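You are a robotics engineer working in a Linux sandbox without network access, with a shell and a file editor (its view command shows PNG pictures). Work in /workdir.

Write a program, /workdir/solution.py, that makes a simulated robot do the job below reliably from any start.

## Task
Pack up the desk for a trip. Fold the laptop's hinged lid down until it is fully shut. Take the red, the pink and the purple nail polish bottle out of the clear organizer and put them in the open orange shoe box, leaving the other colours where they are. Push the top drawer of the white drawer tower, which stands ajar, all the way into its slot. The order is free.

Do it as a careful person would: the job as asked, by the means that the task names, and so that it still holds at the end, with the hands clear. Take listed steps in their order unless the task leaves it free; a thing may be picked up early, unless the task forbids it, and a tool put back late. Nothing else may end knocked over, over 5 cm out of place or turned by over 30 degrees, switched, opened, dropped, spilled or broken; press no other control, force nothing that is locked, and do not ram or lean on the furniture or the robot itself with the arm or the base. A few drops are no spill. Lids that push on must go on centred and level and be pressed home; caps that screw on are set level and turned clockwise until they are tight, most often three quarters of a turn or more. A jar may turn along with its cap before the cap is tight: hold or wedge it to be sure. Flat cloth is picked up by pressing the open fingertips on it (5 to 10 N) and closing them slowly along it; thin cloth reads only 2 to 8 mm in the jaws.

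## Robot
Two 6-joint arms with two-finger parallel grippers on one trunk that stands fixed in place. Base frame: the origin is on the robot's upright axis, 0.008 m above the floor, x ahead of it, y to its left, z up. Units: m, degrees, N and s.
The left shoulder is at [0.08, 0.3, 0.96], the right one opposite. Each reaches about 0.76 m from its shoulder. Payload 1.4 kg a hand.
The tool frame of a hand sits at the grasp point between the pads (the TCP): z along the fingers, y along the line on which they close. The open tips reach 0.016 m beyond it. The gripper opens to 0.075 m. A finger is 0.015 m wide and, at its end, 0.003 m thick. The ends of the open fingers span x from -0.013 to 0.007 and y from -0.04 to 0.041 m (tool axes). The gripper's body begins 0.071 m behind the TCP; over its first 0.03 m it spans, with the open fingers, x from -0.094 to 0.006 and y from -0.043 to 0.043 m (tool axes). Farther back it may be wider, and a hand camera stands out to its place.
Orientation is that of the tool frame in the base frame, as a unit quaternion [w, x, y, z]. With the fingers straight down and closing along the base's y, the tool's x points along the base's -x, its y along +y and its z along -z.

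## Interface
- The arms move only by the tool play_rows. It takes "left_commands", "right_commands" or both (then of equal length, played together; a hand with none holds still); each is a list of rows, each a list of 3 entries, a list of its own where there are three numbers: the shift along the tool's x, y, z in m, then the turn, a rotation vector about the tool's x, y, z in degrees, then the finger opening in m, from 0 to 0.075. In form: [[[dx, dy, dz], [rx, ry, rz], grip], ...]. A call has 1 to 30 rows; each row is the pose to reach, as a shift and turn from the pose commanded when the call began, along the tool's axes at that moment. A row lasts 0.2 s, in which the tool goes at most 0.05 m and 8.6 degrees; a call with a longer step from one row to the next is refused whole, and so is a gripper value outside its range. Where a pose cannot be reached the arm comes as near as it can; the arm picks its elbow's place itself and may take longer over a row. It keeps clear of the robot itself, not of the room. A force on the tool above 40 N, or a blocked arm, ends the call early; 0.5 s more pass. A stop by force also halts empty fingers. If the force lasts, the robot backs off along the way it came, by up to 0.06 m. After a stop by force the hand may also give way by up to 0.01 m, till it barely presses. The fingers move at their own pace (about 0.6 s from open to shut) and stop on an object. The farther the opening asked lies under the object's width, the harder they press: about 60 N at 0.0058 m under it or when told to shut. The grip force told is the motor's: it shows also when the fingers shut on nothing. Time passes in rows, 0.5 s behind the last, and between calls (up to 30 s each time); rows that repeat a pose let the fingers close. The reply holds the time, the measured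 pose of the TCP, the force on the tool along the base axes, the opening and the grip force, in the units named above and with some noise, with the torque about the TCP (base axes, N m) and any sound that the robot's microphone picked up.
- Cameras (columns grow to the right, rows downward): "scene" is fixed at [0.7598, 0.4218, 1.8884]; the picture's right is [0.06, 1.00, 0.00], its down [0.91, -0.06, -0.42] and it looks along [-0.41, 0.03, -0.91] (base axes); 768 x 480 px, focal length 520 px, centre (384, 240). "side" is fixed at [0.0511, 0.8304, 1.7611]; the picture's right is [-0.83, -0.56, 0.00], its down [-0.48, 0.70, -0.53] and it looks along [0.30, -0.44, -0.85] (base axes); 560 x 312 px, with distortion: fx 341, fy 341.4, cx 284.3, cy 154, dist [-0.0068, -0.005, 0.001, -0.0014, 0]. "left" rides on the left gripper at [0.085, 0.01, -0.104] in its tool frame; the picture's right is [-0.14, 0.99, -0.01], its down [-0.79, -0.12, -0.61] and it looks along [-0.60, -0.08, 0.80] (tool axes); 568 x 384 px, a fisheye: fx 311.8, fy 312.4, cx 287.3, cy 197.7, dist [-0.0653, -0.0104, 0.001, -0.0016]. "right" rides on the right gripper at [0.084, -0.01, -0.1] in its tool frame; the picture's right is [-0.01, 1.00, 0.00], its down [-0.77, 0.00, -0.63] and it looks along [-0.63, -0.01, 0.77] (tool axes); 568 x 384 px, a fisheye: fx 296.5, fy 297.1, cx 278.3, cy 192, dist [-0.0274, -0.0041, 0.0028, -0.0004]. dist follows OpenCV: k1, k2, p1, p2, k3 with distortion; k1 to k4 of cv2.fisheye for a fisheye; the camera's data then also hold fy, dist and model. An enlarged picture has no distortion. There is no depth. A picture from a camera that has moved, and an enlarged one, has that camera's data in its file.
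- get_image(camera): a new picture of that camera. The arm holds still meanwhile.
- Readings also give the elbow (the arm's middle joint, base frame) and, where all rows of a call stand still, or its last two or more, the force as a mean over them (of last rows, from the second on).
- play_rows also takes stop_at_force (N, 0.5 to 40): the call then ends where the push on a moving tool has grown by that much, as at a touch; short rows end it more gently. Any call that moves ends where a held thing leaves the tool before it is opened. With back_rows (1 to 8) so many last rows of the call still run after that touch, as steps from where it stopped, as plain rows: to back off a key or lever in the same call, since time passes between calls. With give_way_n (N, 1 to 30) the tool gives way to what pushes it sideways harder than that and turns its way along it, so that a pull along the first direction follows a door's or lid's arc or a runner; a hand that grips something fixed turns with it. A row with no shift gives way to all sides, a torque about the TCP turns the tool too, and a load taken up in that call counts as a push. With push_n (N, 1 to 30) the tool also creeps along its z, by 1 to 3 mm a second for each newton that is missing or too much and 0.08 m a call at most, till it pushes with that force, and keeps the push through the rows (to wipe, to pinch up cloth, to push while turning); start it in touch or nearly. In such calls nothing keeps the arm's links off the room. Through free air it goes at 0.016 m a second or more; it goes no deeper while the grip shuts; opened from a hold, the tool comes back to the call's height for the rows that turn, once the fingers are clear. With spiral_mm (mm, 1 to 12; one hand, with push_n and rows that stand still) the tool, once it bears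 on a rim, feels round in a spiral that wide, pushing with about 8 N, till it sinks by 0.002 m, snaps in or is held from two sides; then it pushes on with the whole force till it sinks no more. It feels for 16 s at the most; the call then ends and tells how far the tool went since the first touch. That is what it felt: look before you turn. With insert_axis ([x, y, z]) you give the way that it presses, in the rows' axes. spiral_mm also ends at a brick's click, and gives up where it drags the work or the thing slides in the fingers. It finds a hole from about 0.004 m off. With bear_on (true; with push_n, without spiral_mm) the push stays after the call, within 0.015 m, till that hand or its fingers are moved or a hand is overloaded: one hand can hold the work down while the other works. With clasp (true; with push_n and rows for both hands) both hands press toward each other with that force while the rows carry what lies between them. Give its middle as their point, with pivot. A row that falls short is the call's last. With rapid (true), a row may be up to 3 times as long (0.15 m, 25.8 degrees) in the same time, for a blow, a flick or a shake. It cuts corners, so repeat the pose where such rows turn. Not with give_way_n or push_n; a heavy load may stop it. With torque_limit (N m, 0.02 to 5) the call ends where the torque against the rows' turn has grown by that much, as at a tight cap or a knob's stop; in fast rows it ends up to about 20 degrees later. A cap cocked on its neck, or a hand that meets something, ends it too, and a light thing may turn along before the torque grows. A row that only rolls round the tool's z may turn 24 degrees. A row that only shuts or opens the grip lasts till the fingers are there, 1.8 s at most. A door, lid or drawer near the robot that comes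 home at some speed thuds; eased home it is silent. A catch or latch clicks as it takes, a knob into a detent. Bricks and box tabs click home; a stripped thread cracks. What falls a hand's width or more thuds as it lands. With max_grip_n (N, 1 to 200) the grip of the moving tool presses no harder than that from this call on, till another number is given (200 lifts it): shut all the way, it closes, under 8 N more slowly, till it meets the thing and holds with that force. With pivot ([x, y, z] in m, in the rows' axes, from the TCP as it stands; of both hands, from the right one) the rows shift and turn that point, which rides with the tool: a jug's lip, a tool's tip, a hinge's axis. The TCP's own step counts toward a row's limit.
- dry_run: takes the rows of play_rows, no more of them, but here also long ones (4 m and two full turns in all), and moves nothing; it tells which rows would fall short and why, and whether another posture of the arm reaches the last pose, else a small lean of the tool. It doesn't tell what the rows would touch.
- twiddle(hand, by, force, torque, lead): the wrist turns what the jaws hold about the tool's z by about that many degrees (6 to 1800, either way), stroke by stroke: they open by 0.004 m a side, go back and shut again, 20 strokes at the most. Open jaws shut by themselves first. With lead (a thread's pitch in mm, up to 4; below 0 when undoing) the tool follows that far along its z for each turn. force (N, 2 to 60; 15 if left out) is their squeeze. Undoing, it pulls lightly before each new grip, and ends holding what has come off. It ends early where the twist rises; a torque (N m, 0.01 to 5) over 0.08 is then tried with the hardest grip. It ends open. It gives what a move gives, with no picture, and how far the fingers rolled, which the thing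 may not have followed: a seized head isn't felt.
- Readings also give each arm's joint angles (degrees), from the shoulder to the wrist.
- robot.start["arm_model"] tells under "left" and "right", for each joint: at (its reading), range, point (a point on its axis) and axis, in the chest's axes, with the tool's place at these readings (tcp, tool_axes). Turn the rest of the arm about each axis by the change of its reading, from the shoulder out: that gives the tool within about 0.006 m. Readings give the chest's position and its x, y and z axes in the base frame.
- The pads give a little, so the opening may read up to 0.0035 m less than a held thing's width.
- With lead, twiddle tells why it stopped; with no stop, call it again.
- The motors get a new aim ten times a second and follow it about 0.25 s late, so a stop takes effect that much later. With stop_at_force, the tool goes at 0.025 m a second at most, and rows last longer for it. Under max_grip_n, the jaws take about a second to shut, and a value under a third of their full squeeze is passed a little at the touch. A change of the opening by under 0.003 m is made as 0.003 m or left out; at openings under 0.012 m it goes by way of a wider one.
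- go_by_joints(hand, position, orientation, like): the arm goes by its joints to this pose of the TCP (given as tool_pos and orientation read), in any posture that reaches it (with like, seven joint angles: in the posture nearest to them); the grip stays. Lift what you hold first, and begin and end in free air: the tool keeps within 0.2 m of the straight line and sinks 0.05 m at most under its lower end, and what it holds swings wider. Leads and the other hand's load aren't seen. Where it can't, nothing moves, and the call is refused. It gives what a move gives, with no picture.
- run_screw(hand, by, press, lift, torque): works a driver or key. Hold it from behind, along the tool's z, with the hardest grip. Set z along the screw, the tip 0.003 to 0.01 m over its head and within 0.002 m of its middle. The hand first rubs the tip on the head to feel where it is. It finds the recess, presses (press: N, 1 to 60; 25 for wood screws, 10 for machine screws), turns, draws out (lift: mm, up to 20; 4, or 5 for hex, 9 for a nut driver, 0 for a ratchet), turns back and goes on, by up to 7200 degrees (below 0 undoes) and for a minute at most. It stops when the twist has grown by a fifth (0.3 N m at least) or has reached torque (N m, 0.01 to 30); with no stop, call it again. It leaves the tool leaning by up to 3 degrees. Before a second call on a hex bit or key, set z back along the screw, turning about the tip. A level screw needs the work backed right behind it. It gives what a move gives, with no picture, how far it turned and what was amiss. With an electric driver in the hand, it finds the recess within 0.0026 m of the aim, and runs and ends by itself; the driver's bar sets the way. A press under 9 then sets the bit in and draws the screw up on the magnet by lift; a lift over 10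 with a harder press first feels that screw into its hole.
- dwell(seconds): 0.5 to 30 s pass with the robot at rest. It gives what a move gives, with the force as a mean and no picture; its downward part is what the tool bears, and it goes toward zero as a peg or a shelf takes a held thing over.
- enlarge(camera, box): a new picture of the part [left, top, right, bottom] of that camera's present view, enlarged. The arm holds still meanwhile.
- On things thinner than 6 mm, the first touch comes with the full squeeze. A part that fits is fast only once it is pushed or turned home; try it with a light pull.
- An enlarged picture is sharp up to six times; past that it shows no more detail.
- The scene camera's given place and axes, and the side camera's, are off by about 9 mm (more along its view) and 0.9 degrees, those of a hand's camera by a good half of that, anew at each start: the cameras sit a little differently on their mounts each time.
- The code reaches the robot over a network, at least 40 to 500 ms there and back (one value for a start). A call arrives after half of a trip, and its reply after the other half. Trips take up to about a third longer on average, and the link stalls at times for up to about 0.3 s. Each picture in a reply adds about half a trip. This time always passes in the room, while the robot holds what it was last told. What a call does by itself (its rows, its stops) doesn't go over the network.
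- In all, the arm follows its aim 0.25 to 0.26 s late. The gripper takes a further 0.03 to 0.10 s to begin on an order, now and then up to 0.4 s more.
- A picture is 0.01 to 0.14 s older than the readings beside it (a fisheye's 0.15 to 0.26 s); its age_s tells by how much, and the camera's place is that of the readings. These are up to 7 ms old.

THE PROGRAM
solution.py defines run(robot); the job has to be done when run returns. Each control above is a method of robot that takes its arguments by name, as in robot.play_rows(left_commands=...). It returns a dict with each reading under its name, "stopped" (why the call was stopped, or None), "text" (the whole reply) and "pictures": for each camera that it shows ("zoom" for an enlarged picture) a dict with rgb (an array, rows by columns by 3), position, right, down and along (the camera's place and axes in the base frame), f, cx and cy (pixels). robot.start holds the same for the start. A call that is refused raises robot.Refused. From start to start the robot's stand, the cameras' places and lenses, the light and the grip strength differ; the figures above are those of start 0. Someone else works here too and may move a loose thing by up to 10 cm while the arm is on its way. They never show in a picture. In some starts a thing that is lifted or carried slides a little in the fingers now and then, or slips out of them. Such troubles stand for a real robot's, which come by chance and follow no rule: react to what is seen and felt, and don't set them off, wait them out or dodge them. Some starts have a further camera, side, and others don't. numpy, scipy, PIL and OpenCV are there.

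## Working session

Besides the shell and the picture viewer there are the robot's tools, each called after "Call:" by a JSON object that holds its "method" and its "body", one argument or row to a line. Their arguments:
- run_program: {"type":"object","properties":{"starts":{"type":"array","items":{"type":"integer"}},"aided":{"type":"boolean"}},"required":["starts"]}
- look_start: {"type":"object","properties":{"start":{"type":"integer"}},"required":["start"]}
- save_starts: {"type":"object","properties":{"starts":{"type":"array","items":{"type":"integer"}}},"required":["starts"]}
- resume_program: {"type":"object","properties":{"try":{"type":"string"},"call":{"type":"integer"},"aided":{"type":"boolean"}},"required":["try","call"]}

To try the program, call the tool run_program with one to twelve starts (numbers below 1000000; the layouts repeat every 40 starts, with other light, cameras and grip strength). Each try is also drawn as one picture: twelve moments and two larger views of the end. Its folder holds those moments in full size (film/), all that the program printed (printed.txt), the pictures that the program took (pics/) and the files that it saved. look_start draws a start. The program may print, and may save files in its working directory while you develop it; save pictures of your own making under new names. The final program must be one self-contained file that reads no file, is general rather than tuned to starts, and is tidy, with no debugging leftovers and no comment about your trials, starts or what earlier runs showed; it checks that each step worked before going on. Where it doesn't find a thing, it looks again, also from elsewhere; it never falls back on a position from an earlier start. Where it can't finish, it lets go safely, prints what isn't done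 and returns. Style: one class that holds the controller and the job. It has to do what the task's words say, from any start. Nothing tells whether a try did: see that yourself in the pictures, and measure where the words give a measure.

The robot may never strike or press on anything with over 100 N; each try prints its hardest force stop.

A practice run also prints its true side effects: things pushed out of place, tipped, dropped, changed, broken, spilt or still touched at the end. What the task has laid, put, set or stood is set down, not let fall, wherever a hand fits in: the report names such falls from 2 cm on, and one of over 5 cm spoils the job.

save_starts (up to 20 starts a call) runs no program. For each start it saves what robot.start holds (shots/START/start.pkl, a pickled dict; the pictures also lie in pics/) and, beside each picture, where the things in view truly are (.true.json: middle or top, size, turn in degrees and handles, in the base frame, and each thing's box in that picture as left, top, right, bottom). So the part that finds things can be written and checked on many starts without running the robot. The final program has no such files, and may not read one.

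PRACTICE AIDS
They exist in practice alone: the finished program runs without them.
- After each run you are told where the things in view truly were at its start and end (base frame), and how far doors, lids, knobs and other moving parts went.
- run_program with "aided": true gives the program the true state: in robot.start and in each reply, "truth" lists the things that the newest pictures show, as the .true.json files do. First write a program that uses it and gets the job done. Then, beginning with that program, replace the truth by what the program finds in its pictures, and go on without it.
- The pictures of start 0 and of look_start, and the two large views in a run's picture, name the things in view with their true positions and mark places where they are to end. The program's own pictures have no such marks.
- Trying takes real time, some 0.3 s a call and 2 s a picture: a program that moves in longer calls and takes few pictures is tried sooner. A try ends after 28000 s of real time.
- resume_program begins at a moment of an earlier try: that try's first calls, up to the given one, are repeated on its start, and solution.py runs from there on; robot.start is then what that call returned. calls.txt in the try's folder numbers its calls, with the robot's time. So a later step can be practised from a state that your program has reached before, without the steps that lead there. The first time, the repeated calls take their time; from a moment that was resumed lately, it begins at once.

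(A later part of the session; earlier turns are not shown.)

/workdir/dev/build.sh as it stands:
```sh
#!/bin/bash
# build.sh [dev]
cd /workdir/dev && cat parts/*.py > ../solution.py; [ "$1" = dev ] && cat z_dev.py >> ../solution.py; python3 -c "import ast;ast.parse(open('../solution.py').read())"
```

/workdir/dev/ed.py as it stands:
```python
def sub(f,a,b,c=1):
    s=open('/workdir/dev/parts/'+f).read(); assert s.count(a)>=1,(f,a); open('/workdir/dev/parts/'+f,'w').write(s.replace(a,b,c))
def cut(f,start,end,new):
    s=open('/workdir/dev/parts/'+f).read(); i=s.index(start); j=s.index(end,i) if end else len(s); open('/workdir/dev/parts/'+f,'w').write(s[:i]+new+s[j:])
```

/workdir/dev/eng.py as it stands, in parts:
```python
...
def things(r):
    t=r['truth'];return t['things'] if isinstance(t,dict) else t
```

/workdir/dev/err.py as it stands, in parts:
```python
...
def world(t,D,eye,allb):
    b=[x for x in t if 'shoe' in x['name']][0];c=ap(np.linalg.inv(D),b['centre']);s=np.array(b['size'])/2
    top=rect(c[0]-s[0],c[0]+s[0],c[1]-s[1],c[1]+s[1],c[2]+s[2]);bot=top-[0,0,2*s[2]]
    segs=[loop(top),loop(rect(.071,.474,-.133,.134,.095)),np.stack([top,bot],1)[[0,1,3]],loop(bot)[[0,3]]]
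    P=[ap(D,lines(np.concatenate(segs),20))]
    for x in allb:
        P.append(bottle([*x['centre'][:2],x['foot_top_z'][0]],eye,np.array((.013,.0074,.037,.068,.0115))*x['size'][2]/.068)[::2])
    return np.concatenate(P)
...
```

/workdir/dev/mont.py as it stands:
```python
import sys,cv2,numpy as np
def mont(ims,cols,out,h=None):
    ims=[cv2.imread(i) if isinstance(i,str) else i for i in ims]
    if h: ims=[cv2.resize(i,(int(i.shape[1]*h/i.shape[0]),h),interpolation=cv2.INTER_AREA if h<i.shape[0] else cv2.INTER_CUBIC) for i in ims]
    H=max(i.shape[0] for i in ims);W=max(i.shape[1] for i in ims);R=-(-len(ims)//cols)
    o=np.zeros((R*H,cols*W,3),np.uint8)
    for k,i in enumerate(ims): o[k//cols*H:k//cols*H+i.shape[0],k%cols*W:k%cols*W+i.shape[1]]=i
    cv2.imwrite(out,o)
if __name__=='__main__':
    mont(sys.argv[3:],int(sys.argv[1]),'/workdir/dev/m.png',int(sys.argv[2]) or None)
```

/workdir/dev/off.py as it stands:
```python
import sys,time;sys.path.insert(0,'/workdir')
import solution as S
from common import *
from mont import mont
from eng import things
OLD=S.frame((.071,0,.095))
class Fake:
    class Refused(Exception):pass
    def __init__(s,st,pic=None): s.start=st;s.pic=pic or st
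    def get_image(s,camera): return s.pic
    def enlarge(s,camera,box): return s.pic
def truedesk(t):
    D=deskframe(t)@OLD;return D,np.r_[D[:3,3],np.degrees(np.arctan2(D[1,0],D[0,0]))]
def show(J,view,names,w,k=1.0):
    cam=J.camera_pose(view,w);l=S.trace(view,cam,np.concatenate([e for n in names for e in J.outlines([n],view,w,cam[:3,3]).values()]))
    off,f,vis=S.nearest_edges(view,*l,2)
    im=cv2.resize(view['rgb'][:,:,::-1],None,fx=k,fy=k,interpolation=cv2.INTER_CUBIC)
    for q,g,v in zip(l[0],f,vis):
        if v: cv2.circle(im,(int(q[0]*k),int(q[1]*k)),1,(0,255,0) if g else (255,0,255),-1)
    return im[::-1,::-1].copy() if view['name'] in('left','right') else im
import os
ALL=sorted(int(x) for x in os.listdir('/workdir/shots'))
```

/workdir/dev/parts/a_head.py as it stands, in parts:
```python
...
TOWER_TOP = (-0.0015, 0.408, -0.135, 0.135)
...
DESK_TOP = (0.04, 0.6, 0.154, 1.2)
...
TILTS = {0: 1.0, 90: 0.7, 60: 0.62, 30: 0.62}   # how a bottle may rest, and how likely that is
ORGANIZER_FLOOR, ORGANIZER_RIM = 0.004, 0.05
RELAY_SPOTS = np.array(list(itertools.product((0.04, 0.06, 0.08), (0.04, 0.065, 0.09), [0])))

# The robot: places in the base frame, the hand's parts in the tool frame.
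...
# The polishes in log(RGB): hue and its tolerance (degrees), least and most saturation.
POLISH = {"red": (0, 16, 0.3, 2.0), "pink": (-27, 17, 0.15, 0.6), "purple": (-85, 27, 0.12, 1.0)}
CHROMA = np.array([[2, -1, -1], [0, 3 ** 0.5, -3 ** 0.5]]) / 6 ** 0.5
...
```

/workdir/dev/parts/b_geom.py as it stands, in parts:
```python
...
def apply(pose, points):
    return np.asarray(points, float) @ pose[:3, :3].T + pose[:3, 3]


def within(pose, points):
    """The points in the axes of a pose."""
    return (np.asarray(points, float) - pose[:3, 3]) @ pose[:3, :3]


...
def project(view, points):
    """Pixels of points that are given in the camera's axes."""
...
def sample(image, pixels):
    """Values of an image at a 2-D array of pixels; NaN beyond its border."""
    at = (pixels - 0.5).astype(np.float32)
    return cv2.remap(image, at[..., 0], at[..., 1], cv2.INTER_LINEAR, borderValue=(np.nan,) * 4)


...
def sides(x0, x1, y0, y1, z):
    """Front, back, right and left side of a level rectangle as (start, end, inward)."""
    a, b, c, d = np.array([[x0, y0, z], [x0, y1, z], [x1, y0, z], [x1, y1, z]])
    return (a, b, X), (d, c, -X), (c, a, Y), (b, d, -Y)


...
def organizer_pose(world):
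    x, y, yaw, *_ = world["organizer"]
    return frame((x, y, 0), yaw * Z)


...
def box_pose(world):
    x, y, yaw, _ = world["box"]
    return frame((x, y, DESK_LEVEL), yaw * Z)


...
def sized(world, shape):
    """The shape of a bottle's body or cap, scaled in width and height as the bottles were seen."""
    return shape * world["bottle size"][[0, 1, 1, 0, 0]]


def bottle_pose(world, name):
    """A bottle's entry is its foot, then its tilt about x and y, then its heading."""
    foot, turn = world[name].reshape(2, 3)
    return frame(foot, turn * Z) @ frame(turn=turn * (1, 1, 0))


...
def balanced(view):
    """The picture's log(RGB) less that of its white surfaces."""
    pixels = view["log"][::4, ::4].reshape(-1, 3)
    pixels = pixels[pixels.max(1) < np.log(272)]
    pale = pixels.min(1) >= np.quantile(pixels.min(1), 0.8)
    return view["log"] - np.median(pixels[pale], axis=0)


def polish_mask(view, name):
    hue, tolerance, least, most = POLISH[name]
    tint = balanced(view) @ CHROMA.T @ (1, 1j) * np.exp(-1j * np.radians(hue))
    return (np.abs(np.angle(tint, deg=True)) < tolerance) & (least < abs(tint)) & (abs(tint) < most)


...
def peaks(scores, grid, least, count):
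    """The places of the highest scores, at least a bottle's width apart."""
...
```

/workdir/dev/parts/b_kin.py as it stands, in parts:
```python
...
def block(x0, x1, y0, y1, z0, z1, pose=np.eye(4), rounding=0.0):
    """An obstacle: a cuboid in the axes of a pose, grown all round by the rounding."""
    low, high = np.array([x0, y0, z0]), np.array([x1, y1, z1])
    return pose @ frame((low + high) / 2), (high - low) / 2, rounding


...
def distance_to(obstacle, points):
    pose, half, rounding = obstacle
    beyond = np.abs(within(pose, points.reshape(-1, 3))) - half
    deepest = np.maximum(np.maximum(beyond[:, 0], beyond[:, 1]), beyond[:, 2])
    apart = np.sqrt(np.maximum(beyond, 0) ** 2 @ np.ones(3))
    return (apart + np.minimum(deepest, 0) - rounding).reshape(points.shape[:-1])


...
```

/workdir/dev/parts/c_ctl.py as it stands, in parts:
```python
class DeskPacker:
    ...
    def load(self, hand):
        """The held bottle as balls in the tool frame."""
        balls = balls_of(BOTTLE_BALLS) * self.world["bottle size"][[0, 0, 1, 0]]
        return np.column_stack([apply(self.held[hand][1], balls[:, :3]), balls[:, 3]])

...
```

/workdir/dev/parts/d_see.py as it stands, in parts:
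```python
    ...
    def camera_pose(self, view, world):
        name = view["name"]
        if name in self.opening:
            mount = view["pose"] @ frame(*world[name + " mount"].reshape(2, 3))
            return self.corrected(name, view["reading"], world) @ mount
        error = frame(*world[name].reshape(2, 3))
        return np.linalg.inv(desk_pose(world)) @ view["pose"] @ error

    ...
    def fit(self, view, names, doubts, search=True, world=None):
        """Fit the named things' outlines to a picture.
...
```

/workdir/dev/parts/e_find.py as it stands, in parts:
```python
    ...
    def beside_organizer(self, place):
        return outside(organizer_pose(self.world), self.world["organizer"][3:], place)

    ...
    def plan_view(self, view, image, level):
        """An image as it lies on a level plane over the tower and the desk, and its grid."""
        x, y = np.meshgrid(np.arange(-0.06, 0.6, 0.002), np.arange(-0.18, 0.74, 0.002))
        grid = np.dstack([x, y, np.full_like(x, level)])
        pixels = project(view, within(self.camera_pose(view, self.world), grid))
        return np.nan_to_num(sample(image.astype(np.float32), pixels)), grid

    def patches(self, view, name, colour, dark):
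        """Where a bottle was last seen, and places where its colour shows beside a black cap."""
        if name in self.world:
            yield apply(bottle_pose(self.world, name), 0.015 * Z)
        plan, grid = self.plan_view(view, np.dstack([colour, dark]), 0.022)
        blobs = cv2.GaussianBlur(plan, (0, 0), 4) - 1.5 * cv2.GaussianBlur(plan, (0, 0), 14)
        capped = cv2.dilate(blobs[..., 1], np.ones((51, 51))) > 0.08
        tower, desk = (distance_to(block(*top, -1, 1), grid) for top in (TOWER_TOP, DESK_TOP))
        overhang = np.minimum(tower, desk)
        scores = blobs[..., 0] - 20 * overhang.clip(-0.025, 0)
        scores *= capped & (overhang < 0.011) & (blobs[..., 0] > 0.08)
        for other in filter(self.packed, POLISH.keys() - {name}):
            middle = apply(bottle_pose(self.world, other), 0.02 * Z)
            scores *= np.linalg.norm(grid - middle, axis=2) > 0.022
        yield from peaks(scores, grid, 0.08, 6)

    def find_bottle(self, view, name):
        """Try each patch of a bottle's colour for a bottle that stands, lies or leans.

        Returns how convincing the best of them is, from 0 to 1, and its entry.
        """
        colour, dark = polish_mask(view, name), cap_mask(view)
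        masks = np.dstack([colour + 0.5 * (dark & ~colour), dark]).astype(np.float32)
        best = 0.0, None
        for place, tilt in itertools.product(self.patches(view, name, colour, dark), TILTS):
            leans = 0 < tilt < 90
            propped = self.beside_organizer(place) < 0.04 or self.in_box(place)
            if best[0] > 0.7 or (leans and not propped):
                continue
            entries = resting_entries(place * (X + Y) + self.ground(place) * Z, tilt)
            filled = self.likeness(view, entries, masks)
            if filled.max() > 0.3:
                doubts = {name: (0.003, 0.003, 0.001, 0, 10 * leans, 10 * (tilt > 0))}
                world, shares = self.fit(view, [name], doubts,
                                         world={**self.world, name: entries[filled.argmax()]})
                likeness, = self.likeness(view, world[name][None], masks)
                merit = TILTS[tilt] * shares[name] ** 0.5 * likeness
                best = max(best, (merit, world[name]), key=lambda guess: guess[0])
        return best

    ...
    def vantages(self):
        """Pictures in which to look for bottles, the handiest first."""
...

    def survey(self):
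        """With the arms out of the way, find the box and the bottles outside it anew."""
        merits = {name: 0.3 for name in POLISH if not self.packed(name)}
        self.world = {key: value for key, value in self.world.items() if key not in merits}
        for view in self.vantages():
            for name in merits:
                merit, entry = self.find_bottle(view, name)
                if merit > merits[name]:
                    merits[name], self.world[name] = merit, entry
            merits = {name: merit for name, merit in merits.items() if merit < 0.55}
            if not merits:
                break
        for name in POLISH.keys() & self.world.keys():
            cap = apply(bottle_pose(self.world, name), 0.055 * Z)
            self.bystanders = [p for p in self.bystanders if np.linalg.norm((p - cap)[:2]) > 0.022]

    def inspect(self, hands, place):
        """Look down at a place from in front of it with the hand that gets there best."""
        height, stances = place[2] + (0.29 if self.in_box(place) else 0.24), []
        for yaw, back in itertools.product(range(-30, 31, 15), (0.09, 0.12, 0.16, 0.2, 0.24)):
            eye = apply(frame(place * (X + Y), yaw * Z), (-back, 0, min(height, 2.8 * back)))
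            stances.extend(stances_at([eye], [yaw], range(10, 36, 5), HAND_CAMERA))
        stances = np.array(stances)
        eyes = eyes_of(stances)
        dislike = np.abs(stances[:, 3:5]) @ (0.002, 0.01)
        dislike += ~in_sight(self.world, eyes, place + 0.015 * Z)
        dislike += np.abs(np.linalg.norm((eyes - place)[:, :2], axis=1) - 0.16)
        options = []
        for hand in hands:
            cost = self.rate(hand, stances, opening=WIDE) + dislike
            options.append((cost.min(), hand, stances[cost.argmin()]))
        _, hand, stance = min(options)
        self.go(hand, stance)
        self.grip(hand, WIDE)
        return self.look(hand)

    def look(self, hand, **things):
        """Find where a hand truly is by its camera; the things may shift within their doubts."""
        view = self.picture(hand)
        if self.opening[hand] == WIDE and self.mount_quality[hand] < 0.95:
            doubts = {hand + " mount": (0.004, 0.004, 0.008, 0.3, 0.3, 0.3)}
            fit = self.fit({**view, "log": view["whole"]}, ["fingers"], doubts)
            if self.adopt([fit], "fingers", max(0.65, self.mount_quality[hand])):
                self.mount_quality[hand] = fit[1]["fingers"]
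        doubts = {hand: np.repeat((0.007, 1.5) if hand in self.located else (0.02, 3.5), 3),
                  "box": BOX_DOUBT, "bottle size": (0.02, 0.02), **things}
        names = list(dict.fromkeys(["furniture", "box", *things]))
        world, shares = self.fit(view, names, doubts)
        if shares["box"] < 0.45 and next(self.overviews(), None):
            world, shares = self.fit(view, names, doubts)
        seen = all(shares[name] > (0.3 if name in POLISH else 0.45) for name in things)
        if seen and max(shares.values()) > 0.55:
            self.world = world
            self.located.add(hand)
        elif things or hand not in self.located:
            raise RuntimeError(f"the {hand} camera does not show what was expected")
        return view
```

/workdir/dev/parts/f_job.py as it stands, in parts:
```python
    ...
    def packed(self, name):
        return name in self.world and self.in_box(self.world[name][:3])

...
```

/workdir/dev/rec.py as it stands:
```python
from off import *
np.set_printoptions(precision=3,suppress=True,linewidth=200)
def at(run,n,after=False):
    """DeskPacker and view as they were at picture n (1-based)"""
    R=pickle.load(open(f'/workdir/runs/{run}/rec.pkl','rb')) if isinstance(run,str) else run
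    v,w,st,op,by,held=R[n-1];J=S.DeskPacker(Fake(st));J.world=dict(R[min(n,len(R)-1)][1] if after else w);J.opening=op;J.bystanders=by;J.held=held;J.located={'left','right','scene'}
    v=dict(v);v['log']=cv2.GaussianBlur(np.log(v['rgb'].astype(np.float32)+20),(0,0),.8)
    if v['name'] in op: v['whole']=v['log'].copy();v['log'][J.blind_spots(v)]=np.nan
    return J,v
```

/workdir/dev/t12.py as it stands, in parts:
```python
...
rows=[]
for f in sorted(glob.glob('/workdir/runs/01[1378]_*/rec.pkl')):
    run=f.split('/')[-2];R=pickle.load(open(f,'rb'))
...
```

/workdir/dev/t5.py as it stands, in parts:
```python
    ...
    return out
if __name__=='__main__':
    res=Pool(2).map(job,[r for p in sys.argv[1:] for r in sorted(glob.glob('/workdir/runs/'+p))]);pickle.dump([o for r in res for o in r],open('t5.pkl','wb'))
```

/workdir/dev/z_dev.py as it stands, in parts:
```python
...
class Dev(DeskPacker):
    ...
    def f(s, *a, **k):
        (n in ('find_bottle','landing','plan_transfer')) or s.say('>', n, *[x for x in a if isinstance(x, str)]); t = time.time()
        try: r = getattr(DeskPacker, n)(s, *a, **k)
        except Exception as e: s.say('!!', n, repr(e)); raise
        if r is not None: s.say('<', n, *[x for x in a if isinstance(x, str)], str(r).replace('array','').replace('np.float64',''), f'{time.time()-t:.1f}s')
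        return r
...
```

```bash
cd /workdir/dev && cat > t13.py <<'E'
# replay every find_bottle of the recorded runs from a hand camera
from rec import *
import glob,re,sys
from multiprocessing import Pool
cv2.setNumThreads(1)
def one(f):
    run=f.split('/')[-2];R=pickle.load(open(f,'rb'));out=[]
    for r in R:
        if len(r[1]['bottle size'])==1: r[1]['bottle size']=r[1]['bottle size'].repeat(2)
    n=0
    for l in open(f.replace('rec.pkl','log.txt')):
        m=re.search(r'pic (\d+) (\w+)',l)
        if m: n,cam=int(m[1]),m[2]
        m=re.search(r'< find_bottle (\w+) \(\(([\d.]+)',l) or re.search(r'< find_bottle (\w+) \(([\d.]+)',l)
        if m and cam in('left','right') and n<len(R):
            c=m[1];J0,_=at(R,n);J,v=at(R,n,True)
            if c not in J0.world or J0.beside_organizer(J0.world[c][:3])>0: continue
            J.world={**J0.world,**J.world,c:J0.world[c]}
            me,e=J.find_bottle(v,c)
            out.append((run,n,c,float(m[2]),me,(e[:3]-J0.world[c][:3])*1000 if e is not None else np.full(3,99.)))
    return out
if __name__=='__main__':
    rows=sum(Pool(8).map(one,sorted(glob.glob('/workdir/runs/01[1378]_*/rec.pkl')+glob.glob('/workdir/runs/0[2-9]?_*/rec.pkl')+glob.glob('/workdir/runs/019_*/rec.pkl'))),[])
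    for c in S.POLISH:
        r=[x for x in rows if x[2]==c]
        print(c,len(r),'old',np.percentile([x[3] for x in r],[0,10,50]).round(2),'new',np.percentile([x[4] for x in r],[0,10,50]).round(2),'dx',np.percentile([x[5][0] for x in r],[0,10,50,90,100]).round(),'dy',np.percentile([x[5][1] for x in r],[0,50,100]).round())
    for x in rows:
        if x[4]<.5 or np.abs(x[5]).max()>7: print(x[:3],round(x[3],2),round(x[4],2),x[5].round())
E
export OMP_NUM_THREADS=1 OPENBLAS_NUM_THREADS=1; nproc; time python3 t13.py | head -30
python3 - <<'E'
from ed import *
sub('b_geom.py','''def polish_mask(view, name):
    hue, tolerance, least, most = POLISH[name]
''','''def polish_mask(view, name, veiled):
    hue, tolerance, least, most = POLISH[name]
    least = least * np.where(veiled, ORGANIZER_CLARITY, 1)
''')
sub('a_head.py','ORGANIZER_FLOOR, ORGANIZER_RIM = 0.004, 0.05\n','ORGANIZER_FLOOR, ORGANIZER_RIM = 0.004, 0.05\nORGANIZER_CLARITY = 0.55                        # what its walls leave of a colour\'s saturation\n')
sub('e_find.py','''    def patches(self''','''    def veil(self, view):
        """Where a picture looks through a wall of the organizer."""
        camera = np.linalg.inv(organizer_pose(self.world)) @ self.camera_pose(view, self.world)
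        depth, width = self.world["organizer"][3:] / 2
        mask = np.zeros(view["rgb"].shape[:2], np.uint8)
        for start, end, inward in sides(-depth, depth, -width, width, 0):
            if (camera[:3, 3] - start) @ inward < 0:
                wall = [*np.linspace(start, end), *np.linspace(end, start) + ORGANIZER_RIM * Z]
                cv2.fillPoly(mask, [project(view, within(camera, wall)).astype(np.int32)], 1)
        return mask

    def patches(self''')
sub('e_find.py','polish_mask(view, name), cap','polish_mask(view, name, self.veil(view)), cap')
E
./build.sh; python3 t13.py | head -30
```

```text
1
red 43 old [0.   0.29 0.58] new [0.   0.31 0.58] dx [-3. -2.  3. 12. 99.] dy [-16.  -2.  99.]
pink 34 old [0.64 0.75 0.9 ] new [0.64 0.75 0.91] dx [-4. -3. -1.  0.  2.] dy [-5. -1.  2.]
purple 39 old [0.52 0.77 0.83] new [0.59 0.76 0.83] dx [-4. -3. -1.  2.  4.] dy [-5. -1.  6.]
('011_start1', 10, 'red') 0.42 0.42 [-2. -8.  0.]
('011_start3', 12, 'red') 0.58 0.58 [10. -3.  0.]
('011_start9', 4, 'red') 0.2 0.48 [ 1.  3. -0.]
('011_start9', 5, 'red') 0.33 0.34 [ 22. -16.  -0.]
('013_start12', 5, 'red') 0.58 0.45 [ 7.  9. -0.]
('013_start48', 9, 'red') 0.36 0.39 [-3.  8.  0.]
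('017_start16', 8, 'red') 0.41 0.41 [18. -2.  0.]
('017_start16', 27, 'red') 0.45 0.45 [11. -1. -0.]
('017_start18', 5, 'red') 0.32 0.62 [ 9. -3.  0.]
('017_start18', 6, 'red') 0.0 0.0 [99. 99. 99.]
('017_start19', 8, 'red') 0.47 0.55 [13. -9. -0.]
('017_start26', 10, 'red') 0.45 0.47 [ 4. -2. -0.]
('018_start28', 9, 'red') 0.29 0.29 [ 9. -5. -0.]
('018_start28', 24, 'red') 0.3 0.3 [ 7. -2. -0.]
('018_start28', 27, 'red') 0.27 0.27 [11. -2. -0.]
('018_start28', 30, 'red') 0.29 0.29 [10. -6. -0.]
('018_start33', 8, 'red') 0.7 0.7 [11. -1. -0.]
('018_start34', 8, 'red') 0.49 0.49 [ 3. -2. -0.]
('018_start35', 8, 'red') 0.47 0.47 [ 4.  0. -0.]
('018_start36', 9, 'red') 0.41 0.41 [18. -2.  0.]
('018_start39', 9, 'red') 0.34 0.33 [ 7. -3. -0.]
red 43 old [0.   0.29 0.58] new [0.   0.59 0.79] dx [-9. -4. -1.  2. 99.] dy [-6. -1. 99.]
pink 34 old [0.64 0.75 0.9 ] new [0.7  0.81 0.91] dx [-6. -3. -2.  0.  2.] dy [-5. -1.  2.]
purple 39 old [0.52 0.77 0.83] new [0.62 0.82 0.88] dx [-5. -4. -2.  1.  2.] dy [-4. -1.  6.]
('011_start1', 10, 'red') 0.42 0.66 [-9. -6. -0.]
('013_start48', 9, 'red') 0.36 0.83 [-8.  6. -0.]
('017_start18', 6, 'red') 0.0 0.0 [99. 99. 99.]
('017_start26', 10, 'red') 0.45 0.47 [ 4. -2. -0.]
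('018_start28', 27, 'red') 0.27 0.39 [ 1.  1. -0.]
real	0m31.754s
user	0m56.910s
sys	0m2.794s
```

```bash
cd /workdir/dev && cat > t14.py <<'E'
from rec import *
import glob,re
rows=[]
for f in sorted(glob.glob('/workdir/runs/01[1378]_*/rec.pkl')):
    run=f.split('/')[-2];R=pickle.load(open(f,'rb'))
    for r in R:
        if len(r[1]['bottle size'])==1: r[1]['bottle size']=r[1]['bottle size'].repeat(2)
    J,v=at(R,2,True);w=J.world;by=R[2][4]
    if 'organizer' not in w or not all(c in w for c in S.POLISH): print(run,'skip');continue
    cam=J.camera_pose(v,w);tint=S.balanced(v)@S.CHROMA.T@(1,1j)
    def col(p):
        g=np.mgrid[-.014:.0141:.002,-.014:.0141:.002].reshape(2,-1).T
        px=S.project(v,S.within(cam,np.c_[g,np.full(len(g),.028)]+p)).astype(int);t=tint[px[:,1],px[:,0]];t=t[np.argsort(-abs(t))[:40]];return t.mean()
    t=[col(w[c][:3]) for c in S.POLISH];o=[col(p) for p in by];o=[x for x in o if abs(x)>.12 and -130<np.angle(x,deg=True)<50]
    o=sorted(o,key=lambda x:abs(np.angle(x)))
    me=[]
    for c in S.POLISH:
        J.world={k:x for k,x in w.items() if k not in S.POLISH};m,e=J.find_bottle(v,c);me.append(round(float(m),2) if np.linalg.norm(e[:3]-w[c][:3])<.006 else 'BAD')
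    print(run[4:],*[f'{np.angle(x,deg=True):.0f}/{abs(x):.2f}' for x in t],'|',*[f'{np.angle(x,deg=True):.0f}/{abs(x):.2f}' for x in o],me)
E
python3 t14.py | sed 's/0\././g; s/start//'
```

```text
1 -3/.59 -25/.27 -84/.32 | -3/.59 24/.33 24/.57 -25/.27 -84/.31 [.53, .72, .69]Traceback (most recent call last):
  File "/workdir/dev/t14.py", line 14, in <module>
    t=[col(w[c][:3]) for c in S.POLISH];o=[col(p) for p in by];o=[x for x in o if abs(x)>.12 and -130<np.angle(x,deg=True)<50]
                                           ~~~^^^
  File "/workdir/dev/t14.py", line 13, in col
    px=S.project(v,S.within(cam,np.c_[g,np.full(len(g),.028)]+p)).astype(int);t=tint[px[:,1],px[:,0]];t=t[np.argsort(-abs(t))[:40]];return t.mean()
                                                                                ~~~~^^^^^^^^^^^^^^^^^
IndexError: index 480 is out of bounds for axis 0 with size 480
```

```bash
cd /workdir/dev && sed -i 's/01\[1378\]/01[378]/; s/t=tint\[px\[:,1\],px\[:,0\]\]/t=tint[px[:,1].clip(0,tint.shape[0]-1),px[:,0].clip(0,tint.shape[1]-1)]/' t14.py && python3 t14.py | sed 's/0\././g; s/start//'
```

```text
12 -5/.51 -27/.24 -85/.29 | -6/.51 20/.49 -27/.25 -85/.29 [.47, .68, .82]
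13 3/.65 -23/.28 -83/.34 | 14/.18 30/.68 [.78, .72, .71]
14 8/.75 -18/.32 -80/.34 | 23/.22 32/.76 [.65, .79, .69]
15 -1/.59 -27/.26 -85/.32 | 25/.58 [.55, .67, .65]
43 -3/.65 -25/.28 -86/.31 | 26/.66 32/.20 [.56, .62, .61]
48 -7/.80 -29/.34 -83/.40 | 25/.79 [.74, .81, .78]
16 5/.62 -27/.26 -84/.33 | 30/.64 [.79, .83, .76]
17 -6/.62 -33/.28 -88/.33 | 21/.53 [.64, .67, .75]
18 -7/.61 -30/.28 -87/.32 | -7/.60 19/.54 -30/.28 -87/.31 [.45, .75, .69]
19 -7/.60 -27/.27 -87/.31 | 21/.58 [.7, .7, .73]
22 -1/.67 -21/.31 -83/.29 | 26/.68 49/.12 [.64, .78, .79]
23 -11/.69 -31/.32 -87/.34 | 20/.67 49/.13 [.58, .75, .84]
25 -6/.68 -27/.30 -90/.32 | -5/.68 -8/.39 25/.67 -27/.30 -89/.32 [.52, .75, .73]
26 8/.70 -14/.30 -81/.30 | 32/.75 38/.15 39/.13 39/.14 40/.12 [.6, .71, .75]
27 3/.61 -25/.25 -87/.31 | 28/.57 [.67, .59, .78]
28 -3/.57 -26/.25 -85/.29 | 25/.59 [.83, .83, .79]
29 -11/.69 -36/.33 -89/.38 | 8/.20 11/.21 -11/.69 20/.66 22/.33 -36/.33 -89/.38 [.5, .75, .67]
30 -7/.53 -30/.26 -87/.28 | -7/.53 19/.51 -30/.26 -88/.28 [.55, .75, .69]
32 9/.73 -17/.29 -83/.32 | 9/.72 -17/.29 33/.78 -83/.32 [.63, .56, .54]
33 3/.55 -24/.23 -88/.26 | 27/.53 [.66, .66, .65]
34 -2/.55 -29/.25 -86/.30 | 23/.50 [.56, .78, .66]
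35 4/.61 -23/.25 -85/.30 | 14/.16 15/.16 18/.17 21/.23 28/.58 [.68, .69, .69]
36 -6/.61 -31/.29 -85/.35 | 24/.64 [.74, .87, .85]
37 1/.60 -23/.27 -84/.30 | 25/.60 [.74, .76, .75]
38 3/.61 -20/.28 -85/.29 | 24/.20 27/.58 [.76, .83, .73]
39 10/.61 -15/.25 -80/.29 | 31/.59 [.6, .77, .86]
```

```bash
cd /workdir/dev && cat > t15.py <<'E'
from rec import *
import glob,re,itertools
rows=[]
G=np.array(list(itertools.product(np.linspace(-.45,.45,12),np.linspace(-.45,.45,12),np.linspace(.1,.9,5))))
for f in sorted(glob.glob('/workdir/runs/01[1378]_*/rec.pkl')):
    run=f.split('/')[-2];R=pickle.load(open(f,'rb'))
    for r in R:
        if len(r[1]['bottle size'])==1: r[1]['bottle size']=r[1]['bottle size'].repeat(2)
    done=set()
    for l in open(f.replace('rec.pkl','log.txt')):
        m=re.search(r'pic (\d+) (\w+)',l)
        if m: n,cam=int(m[1]),m[2]
        if '< find_bottle red' in l and cam not in done and n<len(R):
            J,v=at(R,n,True);w=J.world
            if 'red' not in w: w['red']=R[n-1][1].get('red')
            if w['red'] is None or J.packed('red'): continue
            done.add(cam)
            c=J.camera_pose(v,w);b=S.balanced(v)
            def tint(p):
                t=S.sample(b,S.project(v,S.within(c,p[None])))[0]@S.CHROMA.T@(1,1j);return t[~np.isnan(t)]
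            t=tint(S.apply(S.box_pose(w),G*S.BOX_SIZE));t=t[abs(t)>.3]
            g=np.mgrid[-.009:.0091:.001,-.012:.0121:.002].reshape(2,-1).T
            r=tint(np.c_[g,np.full(len(g),.028)]+w['red'][:3]);r=r[np.argsort(-abs(r))[:50]]
            if len(r): rows.append((run,cam,len(t),np.median(np.angle(t,deg=True)) if len(t) else np.nan,np.median(np.angle(r,deg=True))))
for cam in('scene','side','left','right'):
    a=np.array([r[2:] for r in rows if r[1]==cam])
    if len(a): print(cam,len(a),'n',np.percentile(a[:,0],[0,50]),'box',np.nanpercentile(a[:,1],[0,50,100]),'red',np.nanpercentile(a[:,2],[0,50,100]),a[:,2].std().round(1),'diff',np.nanpercentile(a[:,1]-a[:,2],[0,5,50,95,100]).round(),np.nanstd(a[:,1]-a[:,2]).round(1))
E
python3 t15.py
```

```text
scene 32 n [  0.  151.5] box [26.574 34.204 41.404] red [-11.411  -1.344  10.073] 5.9 diff [22. 24. 36. 43. 45.] 6.2
side 6 n [124. 327.] box [29.391 33.304 37.53 ] red [-6.25  14.846 39.358] 17.6 diff [-4. -4. 20. 38. 38.] 16.9
left 30 n [ 53.  282.5] box [28.294 33.309 40.615] red [-14.844   0.863  18.132] 6.7 diff [16. 24. 35. 43. 46.] 6.7
right 5 n [282. 342.] box [26.018 29.676 36.765] red [-12.147  -3.46   -1.12 ] 3.8 diff [30. 31. 34. 39. 39.] 3.4
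```

```bash
cd /workdir/dev && python3 - <<'E'
from ed import *
cut('e_find.py','    def patches(self','    def find_bottle','''    def patches(self, view, name, colour, dark):
        """Places where a bottle's colour shows beside a black cap: near its own, if it has one."""
        plan, grid = self.plan_view(view, np.dstack([colour, dark]), 0.022)
        blobs = cv2.GaussianBlur(plan, (0, 0), 4) - 1.5 * cv2.GaussianBlur(plan, (0, 0), 14)
        capped = cv2.dilate(blobs[..., 1], np.ones((51, 51))) > 0.08
        tower, desk = (distance_to(block(*top, -1, 1), grid) for top in (TOWER_TOP, DESK_TOP))
        overhang = np.minimum(tower, desk)
        scores = blobs[..., 0] - 20 * overhang.clip(-0.025, 0)
        scores *= capped & (overhang < 0.011) & (blobs[..., 0] > 0.08)
        for known in POLISH.keys() & self.world.keys():
            middle = apply(bottle_pose(self.world, known), 0.018 * Z)
            apart = np.linalg.norm(grid - middle, axis=2)
            if known == name:
                yield middle
                scores *= apart < (0.06 if self.packed(name) else 0.028)
            else:
                scores *= apart > 0.022
        yield from peaks(scores, grid, 0.08, 6)

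''')
cut('e_find.py','    def survey(self','    def inspect','''    def survey(self):
        """With the arms out of the way, find the box and the bottles outside it anew."""
        merits, found = {name: 0.3 for name in POLISH if not self.packed(name)}, {}
        self.world = {key: value for key, value in self.world.items() if key not in merits}
        for view in self.vantages():
            for name in merits:
                merit, entry = self.find_bottle(view, name)
                if merit > merits[name]:
                    merits[name], found[name] = merit, entry
            merits = {name: merit for name, merit in merits.items() if merit < 0.55}
            if not merits:
                break
        self.world.update(found)
        for name in found:
            cap = apply(bottle_pose(self.world, name), 0.055 * Z)
            self.bystanders = [p for p in self.bystanders if np.linalg.norm((p - cap)[:2]) > 0.022]

''')
sub('a_head.py','"red": (0, 16,','"red": (-2, 18,')
E
./build.sh; export OMP_NUM_THREADS=1; python3 t13.py | head -30; python3 t14.py | sed 's/0\././g; s/start//; s/ .*\[/ [/' | tr '\n' ' '
```

```text
red 43 old [0.   0.29 0.58] new [0.   0.6  0.79] dx [-9. -4. -1.  2. 99.] dy [-6. -1. 99.]
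pink 34 old [0.64 0.75 0.9 ] new [0.7  0.81 0.91] dx [-6. -3. -2.  0.  2.] dy [-5. -1.  2.]
purple 39 old [0.52 0.77 0.83] new [0.62 0.82 0.88] dx [-5. -4. -2.  1.  2.] dy [-4. -1.  6.]
('011_start1', 10, 'red') 0.42 0.67 [-9. -6. -0.]
('013_start48', 9, 'red') 0.36 0.83 [-8.  6. -0.]
('017_start18', 6, 'red') 0.0 0.0 [99. 99. 99.]
('017_start26', 10, 'red') 0.45 0.47 [ 4. -2. -0.]
12 [.47, .68, .82] 13 [.78, .72, .71] 14 [.65, .79, .69] 15 [.55, .67, .65] 43 [.56, .62, .61] 48 [.74, .81, .78] 16 [.79, .83, .76] 17 [.64, .67, .75] 18 [.45, .75, .69] 19 [.69, .7, .73] 22 [.64, .78, .79] 23 [.58, .75, .84] 25 [.52, .75, .73] 26 [.6, .71, .75] 27 [.67, .59, .78] 28 [.82, .83, .79] 29 [.5, .75, .67] 30 [.55, .75, .69] 32 [.63, .56, .54] 33 [.66, .66, .65] 34 [.56, .78, .66] 35 [.68, .69, .69] 36 [.74, .87, .85] 37 [.74, .76, .75] 38 [.76, .83, .73] 39 [.6, .77, .86] 
```

```bash
cd /workdir && dev/lg runs/018_start29/log.txt | grep -E "find_bottle|> |!!|plan_t" | sed -E 's/([0-9]\.?[0-9]{2})[0-9]{6,}/\1/' | cut -c1-120 | head -70; dev/sm 018_start39 "take_bottle left purple" 22
```

```text
 .0 > withdraw
 9.0 > survey
 9.0 < find_bottle red ((.502), ([.166, .088, .004,  ,  , ])) 1.3s
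 9.0 < find_bottle pink ((.749), ([.17 , .044, .004,  ,  , ])) .2s
 9.0 < find_bottle purple ((.670), ([.174, .007, .004,  ,  , ])) .6s
 9.0 < find_bottle red ((.279), ([.107, .406, .023,  , 90 , 9.995])) 1.7s
 20.2 < find_bottle red ((.725), ([.164, .087, .004,  ,  , ])) .2s
 20.2 > shut_laptop
 42.7 > push_home left
 72.9 > shut_drawer
 93.4 > push_home right
 119.7 < plan_transfer red (right, ([.16 , .086, .063, 7.5 , 42 , ]), [([.04, .09, ])]) 1.3s
 124.9 < find_bottle red ((.517), ([.169, .086, .004,  ,  , ])) 1.9s
 124.9 < plan_transfer red (right, ([.165, .086, .063, 7.5 , 42 , ]), [([.04, .09, ])]) 1.2s
 124.9 > take_bottle right red
 152.0 > put_bottle right
 164.8 < plan_transfer red (left, ([.038, .091, .059, -15 , 46 , ]), None) 1.2s
 176.9 < find_bottle red ((.918), ([.043, .092, - ,  ,  , ])) .5s
 176.9 < plan_transfer red (left, ([.039, .093, .059, -15 , 42 , ]), None) 1.6s
 176.9 > take_bottle left red
 199.9 > put_bottle left
 219.3 < find_bottle red ((.641), ([.173, .222, .014,  ,  , ])) .9s
 219.3 < plan_transfer pink (right, ([.166, .044, .062,  , 42 , ]), [([.04, .09, ])]) 1.4s
 231.0 < find_bottle pink ((.916), ([.167, .042, .004,  ,  , ])) .2s
 231.0 < plan_transfer pink (right, ([.163, .042, .062, 7.5 , 38 , ]), [([.04, .09, ])]) .9s
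 231.0 > take_bottle right pink
 253.9 > put_bottle right
 267.8 < plan_transfer pink (left, ([.039, .092, .057, -15 , 42 , ]), None) .8s
 277.2 < find_bottle pink ((.914), ([.04 , .092,  ,  ,  , ])) .2s
 277.2 < plan_transfer pink (left, ([.036, .093, .057, -15 , 42 , ]), None) .9s
 277.2 > take_bottle left pink
 298.9 > put_bottle left
 317.9 < find_bottle pink ((.956), ([.163, .306, .014,  ,  , ])) .2s
 317.9 < plan_transfer purple (right, ([.17 , .007, .061,  , 38 , ]), [([.04, .09, ])]) 1.0s
 328.5 < find_bottle purple ((.884), ([.17 , .005, .004,  ,  , ])) .2s
 328.5 < plan_transfer purple (right, ([.167, .005, .061, 7.5 , 38 , ]), [([.04, .09, ])]) 1.0s
 328.5 > take_bottle right purple
 350.2 > put_bottle right
 363.5 < plan_transfer purple (left, ([.039, .092, .056, -22.5 , 42 , ]), None) .9s
 373.3 < find_bottle purple ((.927), ([.039, .089,  ,  ,  , ])) .2s
 373.3 < plan_transfer purple (left, ([.036, .091, .057, -30 , 38 , ]), None) 1.0s
 373.3 > take_bottle left purple
 396.0 > put_bottle left
 418.6 < find_bottle purple ((.731), ([.129, .264, .014,  ,  , ])) .5s
 418.6 > withdraw
 422.4 > survey
 422.4 > withdraw
 206.1 > take_bottle left purple
 210.0 l 2 [.067 .054 .213] [-29 35 ] F [2 -1 1] g .0346 
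 210.0 route left [.156 -.002 .101 -52.5 50 ] gap .02 at 15 obst 22
 212.7 l 9 [.152 -.003 .103] [-52 50 ] F [1 -3 ] g .0346 
 213.7 l 2 [.156 -.002 .101] [-53 50 ] F [-7 5 ] g .0346 
 213.7 pic 22 left 
 213.7 fit {box: .0, cap: .67, furniture: .69, purple: .64} left:[-.022 .022 .012 -1.12 -.109 -.202] S[.999 .976] purple
 213.7 pic 23 scene 
 213.7 adopt box True [.797] [.212 .264 .005 1.074]
 213.7 fit {box: .0, cap: .67, furniture: .69, purple: .64} left:[-.022 .022 .012 -1.12 -.109 -.202] S[.999 .976] purple
 216.8 l 2 [.156 -.002 .101] [-53 50 ] F [-1  1] g .0346 
 217.9 l 2 [.156 -.002 .097] [-53 50 -] F [-1 1 1] g .0346 
 219.3 l 4 [.155 -.001 .075] [-53 50 -] F [ - 2] g .0346 
 219.3 pic 24 left 
 219.3 fit {box: .0, cap: 1.0, furniture: .56, purple: .28} left:[-.021 .022 .013 -1.15 .278 .009] S[.997 .96] purple:[.
 219.3 pic 25 scene 
 219.3 adopt box True [.805] [.212 .264 .003 1.073]
 219.3 fit {box: .0, cap: 1.0, furniture: .56, purple: .28} left:[-.021 .022 .013 -1.15 .278 .009] S[.997 .96] purple:[.
 219.3 !! take_bottle RuntimeError(the left camera does not show what was expected)
 219.3 > withdraw
 219.3 route left [-.224 .223 .289 -70.254 25.114 .929] gap .013 at 0 obst 22
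 226.9 l 23 [-.221 .219 .286] [-70 25 ] F [1 -1 2] g .0346 
```

```bash
cd /workdir && python3 dev/mont.py 3 330 runs/018_start39/v02{2,4}.jpg runs/018_start29/v002.jpg
```

```text
(no output)
```

View /workdir/dev/m.png

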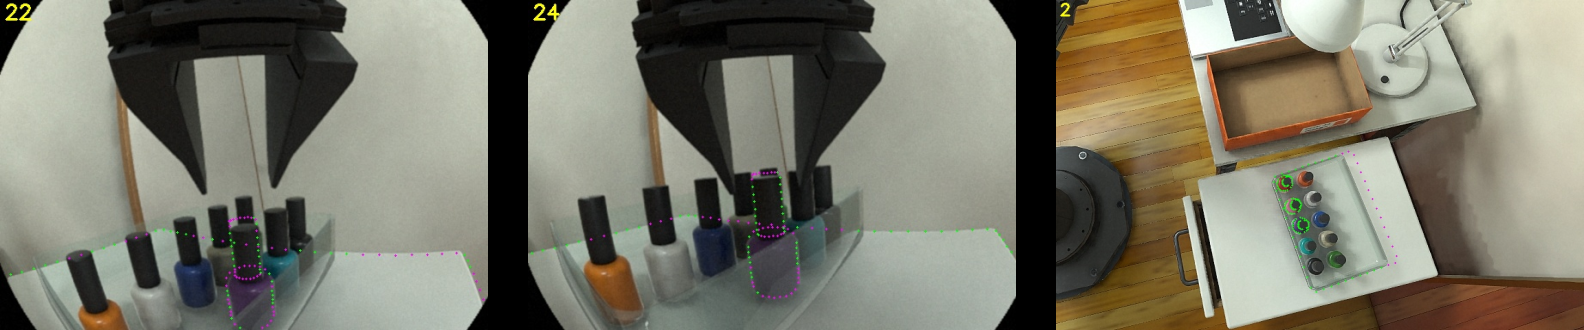

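```bash
cd /workdir && for f in runs/01[3-8]_*/log.txt; do dev/lg $f | grep -B1 -E "!! .*does not show" | grep fit | sed "s|^|${f:5:11}|" | cut -c1-90; done; cat runs/01[78]_*/log.txt | grep -E "fit \{.*cap.*furniture" | python3 -c "
import sys,re,numpy as np
a=[]
for l in sys.stdin:
    d=eval(l[l.index('{'):l.index('}')+1]);a.append((d['cap'],[d[k] for k in('red','pink','purple') if k in d][0]))
a=np.array(a);print(len(a),np.percentile(a,[0,2,5,25,50],axis=0).T)"
```

```text
013_start14 198.9 fit {furniture: .82, box: .0, purple: .44} left:[-.028 - .012 .122 -.368
013_start14 224.9 fit {furniture: .8, box: .0, purple: .42} left:[-.028 -.001 .013 -.023 -
014_start3/ 164.3 fit {furniture: .12, box: .86, red: .0} left:[-.019 .03 .002 .681 1.56 -
014_start3/ 188.7 fit {furniture: .14, box: .82, red: .0} left:[-.019 .03 .004 1.244 2.008
014_start3/ 215.9 fit {furniture: .36, box: .88, red: .0} left:[-.022 .029 .001 2.591 .802
015_start6/ 187.9 fit {furniture: .31, box: .0, purple: .5} right:[-.005 .001 -.004 1.179 
015_start6/ 222.5 fit {furniture: .34, box: .0, purple: .47} right:[-.004 .003 -.005 1.248
015_start6/ 254.2 fit {furniture: .34, box: .0, purple: .53} right:[-.004 .003 -.004 1.298
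016_start9/ 52.1 fit {box: .49, cap: .47, furniture: .42, red: .28} right:[-.004 -.048 -.0
017_start16 122.1 fit {box: .76, cap: .08, furniture: .76, red: .22} left:[-.02 -.008 .001
017_start25 207.4 fit {box: .48, cap: .44, furniture: .41, pink: .42} right:[-.004 -.014 .
017_start26 194.7 fit {box: .0, cap: .81, furniture: .48, purple: .11} left:[-.019 -.006 -
018_start39 219.3 fit {box: .0, cap: 1.0, furniture: .56, purple: .28} left:[-.021 .022 .0
154 [[0.08 0.47 0.53 0.75 0.86]
 [0.11 0.28 0.36 0.62 0.78]]
```

```bash
cd /workdir/dev && for r in 017_start26 017_start25; do grep -B4 "!! .*does not show" ../runs/$r/log.txt | grep -E "pic .* (left|right)"; done; cat > t10.py <<'E'
from rec import *
import subprocess,re
ims=[]
for run,c in (('017_start26','purple'),('017_start25','pink')):
    n=int(subprocess.getoutput(f'grep -B6 "!! .*does not show" ../runs/{run}/log.txt | grep -E "pic .* (left|right)" | tail -1').split()[2])
    J,v=at(run,n);h=v['name']
    w,sh=J.fit(v,['furniture','box',c],{h:np.repeat((.007,1.5),3),'box':S.BOX_DOUBT,'bottle size':(.02,.02),c:(.003,.003,.001,0,0,0)});print(sh,w[h]-J.world[h]);ims.append(show(J,v,['furniture','box',c],w))
mont(ims,2,'m.png')
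E
python3 t10.py
```

```text
{'box': np.float64(0.0), 'cap': np.float64(0.8055555555555556), 'furniture': np.float64(0.47619047619047616), 'purple': np.float64(0.1111111111111111)} [-0.008  0.001 -0.002  3.139  0.197  0.239]
{'box': np.float64(0.7708333333333334), 'cap': np.float64(0.4444444444444444), 'furniture': np.float64(0.4105263157894737), 'pink': np.float64(0.4722222222222222)} [ 0.002 -0.001  0.    -0.28   0.673 -0.289]
```

View /workdir/dev/m.png

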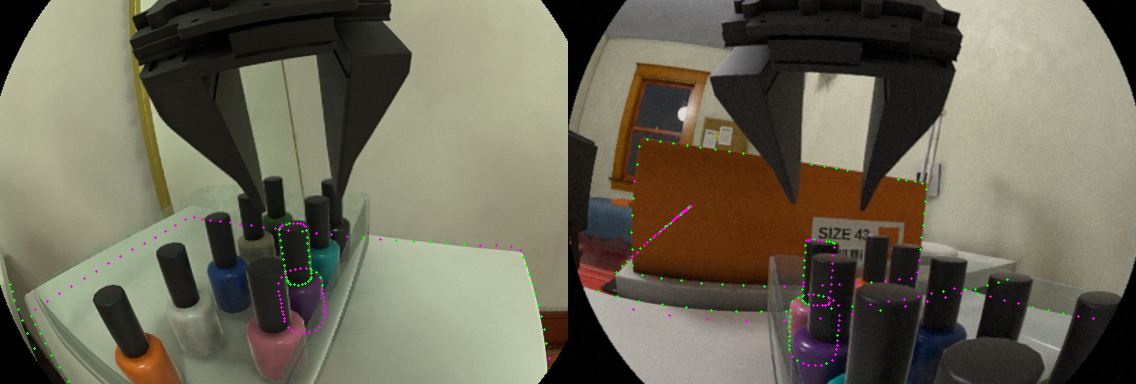

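```bash
cd /workdir/dev && python3 - <<'E'
from ed import *
sub('e_find.py','''        seen = all(shares[name] > (0.3 if name in POLISH else 0.45) for name in things)
        if seen and max(shares.values()) > 0.55:
''','''        for name in POLISH.keys() & things.keys():
            shares[name] += 0.45 * shares["cap"]
        if all(shares[name] > 0.45 for name in things) and max(shares.values()) > 0.55:
''')
E
./build.sh dev; cd ..; dev/sm 018_start32 "push_home" 22 2 | cut -c1-140; for f in runs/018_*/log.txt; do grep -c SHORT $f; done | tr '\n' ' '
```

```text
 64.7 < push_home left True 53.3s
 66.8 l 8 [.053 .593 .193] [-1 24 -1] F [1 - -2] g .0 
 66.8 pic 9 left 
 66.8 fit {box: .98, furniture: .59} left:[- -.01 -.004 4.048 .929 -1.806] S[1 1]
 66.8 adopt laptop False [.446 .325 .325 .276] [.264 .555 -.109 ]
 66.8 > shut_drawer
 66.8 route left [-.099  .116  10 ] gap .025 at 42 obst 42
 75.2 l 28 [-.095 .007 .122] [- 11 ] F [ 1 1] g .0 
 76.6 l 2 [-.095 .004 .122] [ 11 ] F [- 3 1] g .0747 
 76.6 pic 10 left 
 76.6 fit {fingers: .97} left mount:[- -.001  -.007 -.11 -.348]
 76.6 adopt fingers True [.966] 
 76.6 fit {box: .69, furniture: .82} left:[-.004 -.006 -.003 .258 .006 -.301] S[1 1]
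 76.6 adopt drawer True [.932 .932 .932 .409] [.047]
 80.5 l 2 [-.1 .008 .123] [-1 12 4] F [-1 3 ] g .0 
 80.5 route left [-.115 .012 -.127  55 ] gap .011 at 27 obst 42
 84.8 l 17 [-.117 .013 -.13] [- 54 ] F [1 4 2] g .0 
 86.4 l 5 [-.092 .01 -.128] [-1 55 ] F [-3 - 1] g .0 
 86.4 > push_home left
 87.4 l 2 [-.091 .01 -.129] [-1 55 1] F [-4 -1 2] g .0 
 88.6 l 3 [-.089 .011 -.128] [-1 55 1] F [-8 -1 2] g .0 
 89.8 l 3 [-.08 .012 -.128] [1 56 -] F [-8  -1] g .0 
0 0 0 0 0 0 0 0 0 0 0 0 
```

```bash
cd /workdir; dev/sm 018_start32 "> push_home" 24 2 | cut -c1-140 | tail -21; dev/sm 018_start32 "> push_home" 34 1 | tail -14; grep -n "pic " runs/018_start32/log.txt | head -9
```

```text
 89.8 l 3 [-.08 .012 -.128] [1 56 -] F [-8  -1] g .0 
 90.8 l 2 [-.067 .012 -.127] [1 56 -1] F [-8 -1 -2] g .0 
 91.9 l 3 [-.052 .012 -.127] [ 56 -1] F [-8 2 ] g .0 
 93.1 l 3 [-.041 .013 -.13] [- 54 -] F [1 - -] g .0 stopped in row 3 (left hand): the force on the tool passed its limit
 94.1 l 2 [-.042 .013 -.13] [-1 54 -] F [-1 -2 -] g .0 
 94.1 < push_home left False 16.4s
 95.5 l 4 [-.103 .017 -.136] [- 54 1] F [1 1 -1] g .0 
 95.5 route left [-.099  .116  10 ] gap .018 at 0 obst 42
 99.9 l 17 [-.099 .001 .125] [ 11 -1] F [-3 5 -] g .0 
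 102.1 l 2 [-.099 .001 .125] [ 11 -1] F [1  ] g .0751 
 102.1 pic 11 left 
 102.1 fit {box: .68, furniture: .8} left:[-.006 -.003 -.004 -.16 .486 .132] S[1 1]
 102.1 adopt drawer True [.958 .958 .455 .455] [-.002]
 102.1 < plan_transfer red (left, ([.164, .09 , .063, -7.5 , 38 , ]), None) 1.0s
 102.1 route left [.069 .089 .16  10 ] gap .019 at 21 obst 39
 107.0 l 12 [.071 .089 .158] [- 10 ] F [-7 6 -2] g .0751 
 107.0 pic 12 left 
 107.0 fit {box: .95, furniture: .93} left:[-.006 - .001 .442 2.288 -.517] S[1 1]
 107.0 < find_bottle red ((.7691972936296045), ([.167, .085, .004,  ,  , ])) .2s
 107.0 < plan_transfer red (left, ([.164, .086, .063, -7.5 , 38 , ]), None) 1.0s
 107.0 > take_bottle left red
 59.9 l 2 [.073 .595 .049] [-1 25 -1] F [1  9] g .0 
 61.1 l 3 [.071 .595 .046] [- 25 -1] F [2  13] g .0 
 62.2 l 3 [.07 .596 .045] [- 25 -1] F [2 - 16] g .0 
 64.7 l 9 [.075 .596 .049] [-1 26 -1] F [-2 -2 1] g .0 
 64.7 < push_home left True 53.3s
 66.8 l 8 [.053 .593 .193] [-1 24 -1] F [1 - -2] g .0 
 66.8 pic 9 left 
 66.8 fit {box: .98, furniture: .59} left:[- -.01 -.004 4.048 .929 -1.806] S[1 1]
 66.8 adopt laptop False [.446 .325 .325 .276] [.264 .555 -.109 ]
 66.8 > shut_drawer
 66.8 route left [-.099  .116  10 ] gap .025 at 42 obst 42
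 75.2 l 28 [-.095 .007 .122] [- 11 ] F [ 1 1] g .0 
 76.6 l 2 [-.095 .004 .122] [ 11 ] F [- 3 1] g .0747 
 76.6 pic 10 left 
5:   7.0   pic 1 scene 
10:   7.0   pic 2 scene [349, 219, 585, 480]
15:   7.0   pic 3 side 
18:   7.0   pic 4 side [126, 70, 298, 255]
22:  18.5   pic 5 left 
30:  24.6   pic 6 left 
38:  32.5   pic 7 left 
40:  32.5   pic 8 scene 
71:  66.8   pic 9 left 
```

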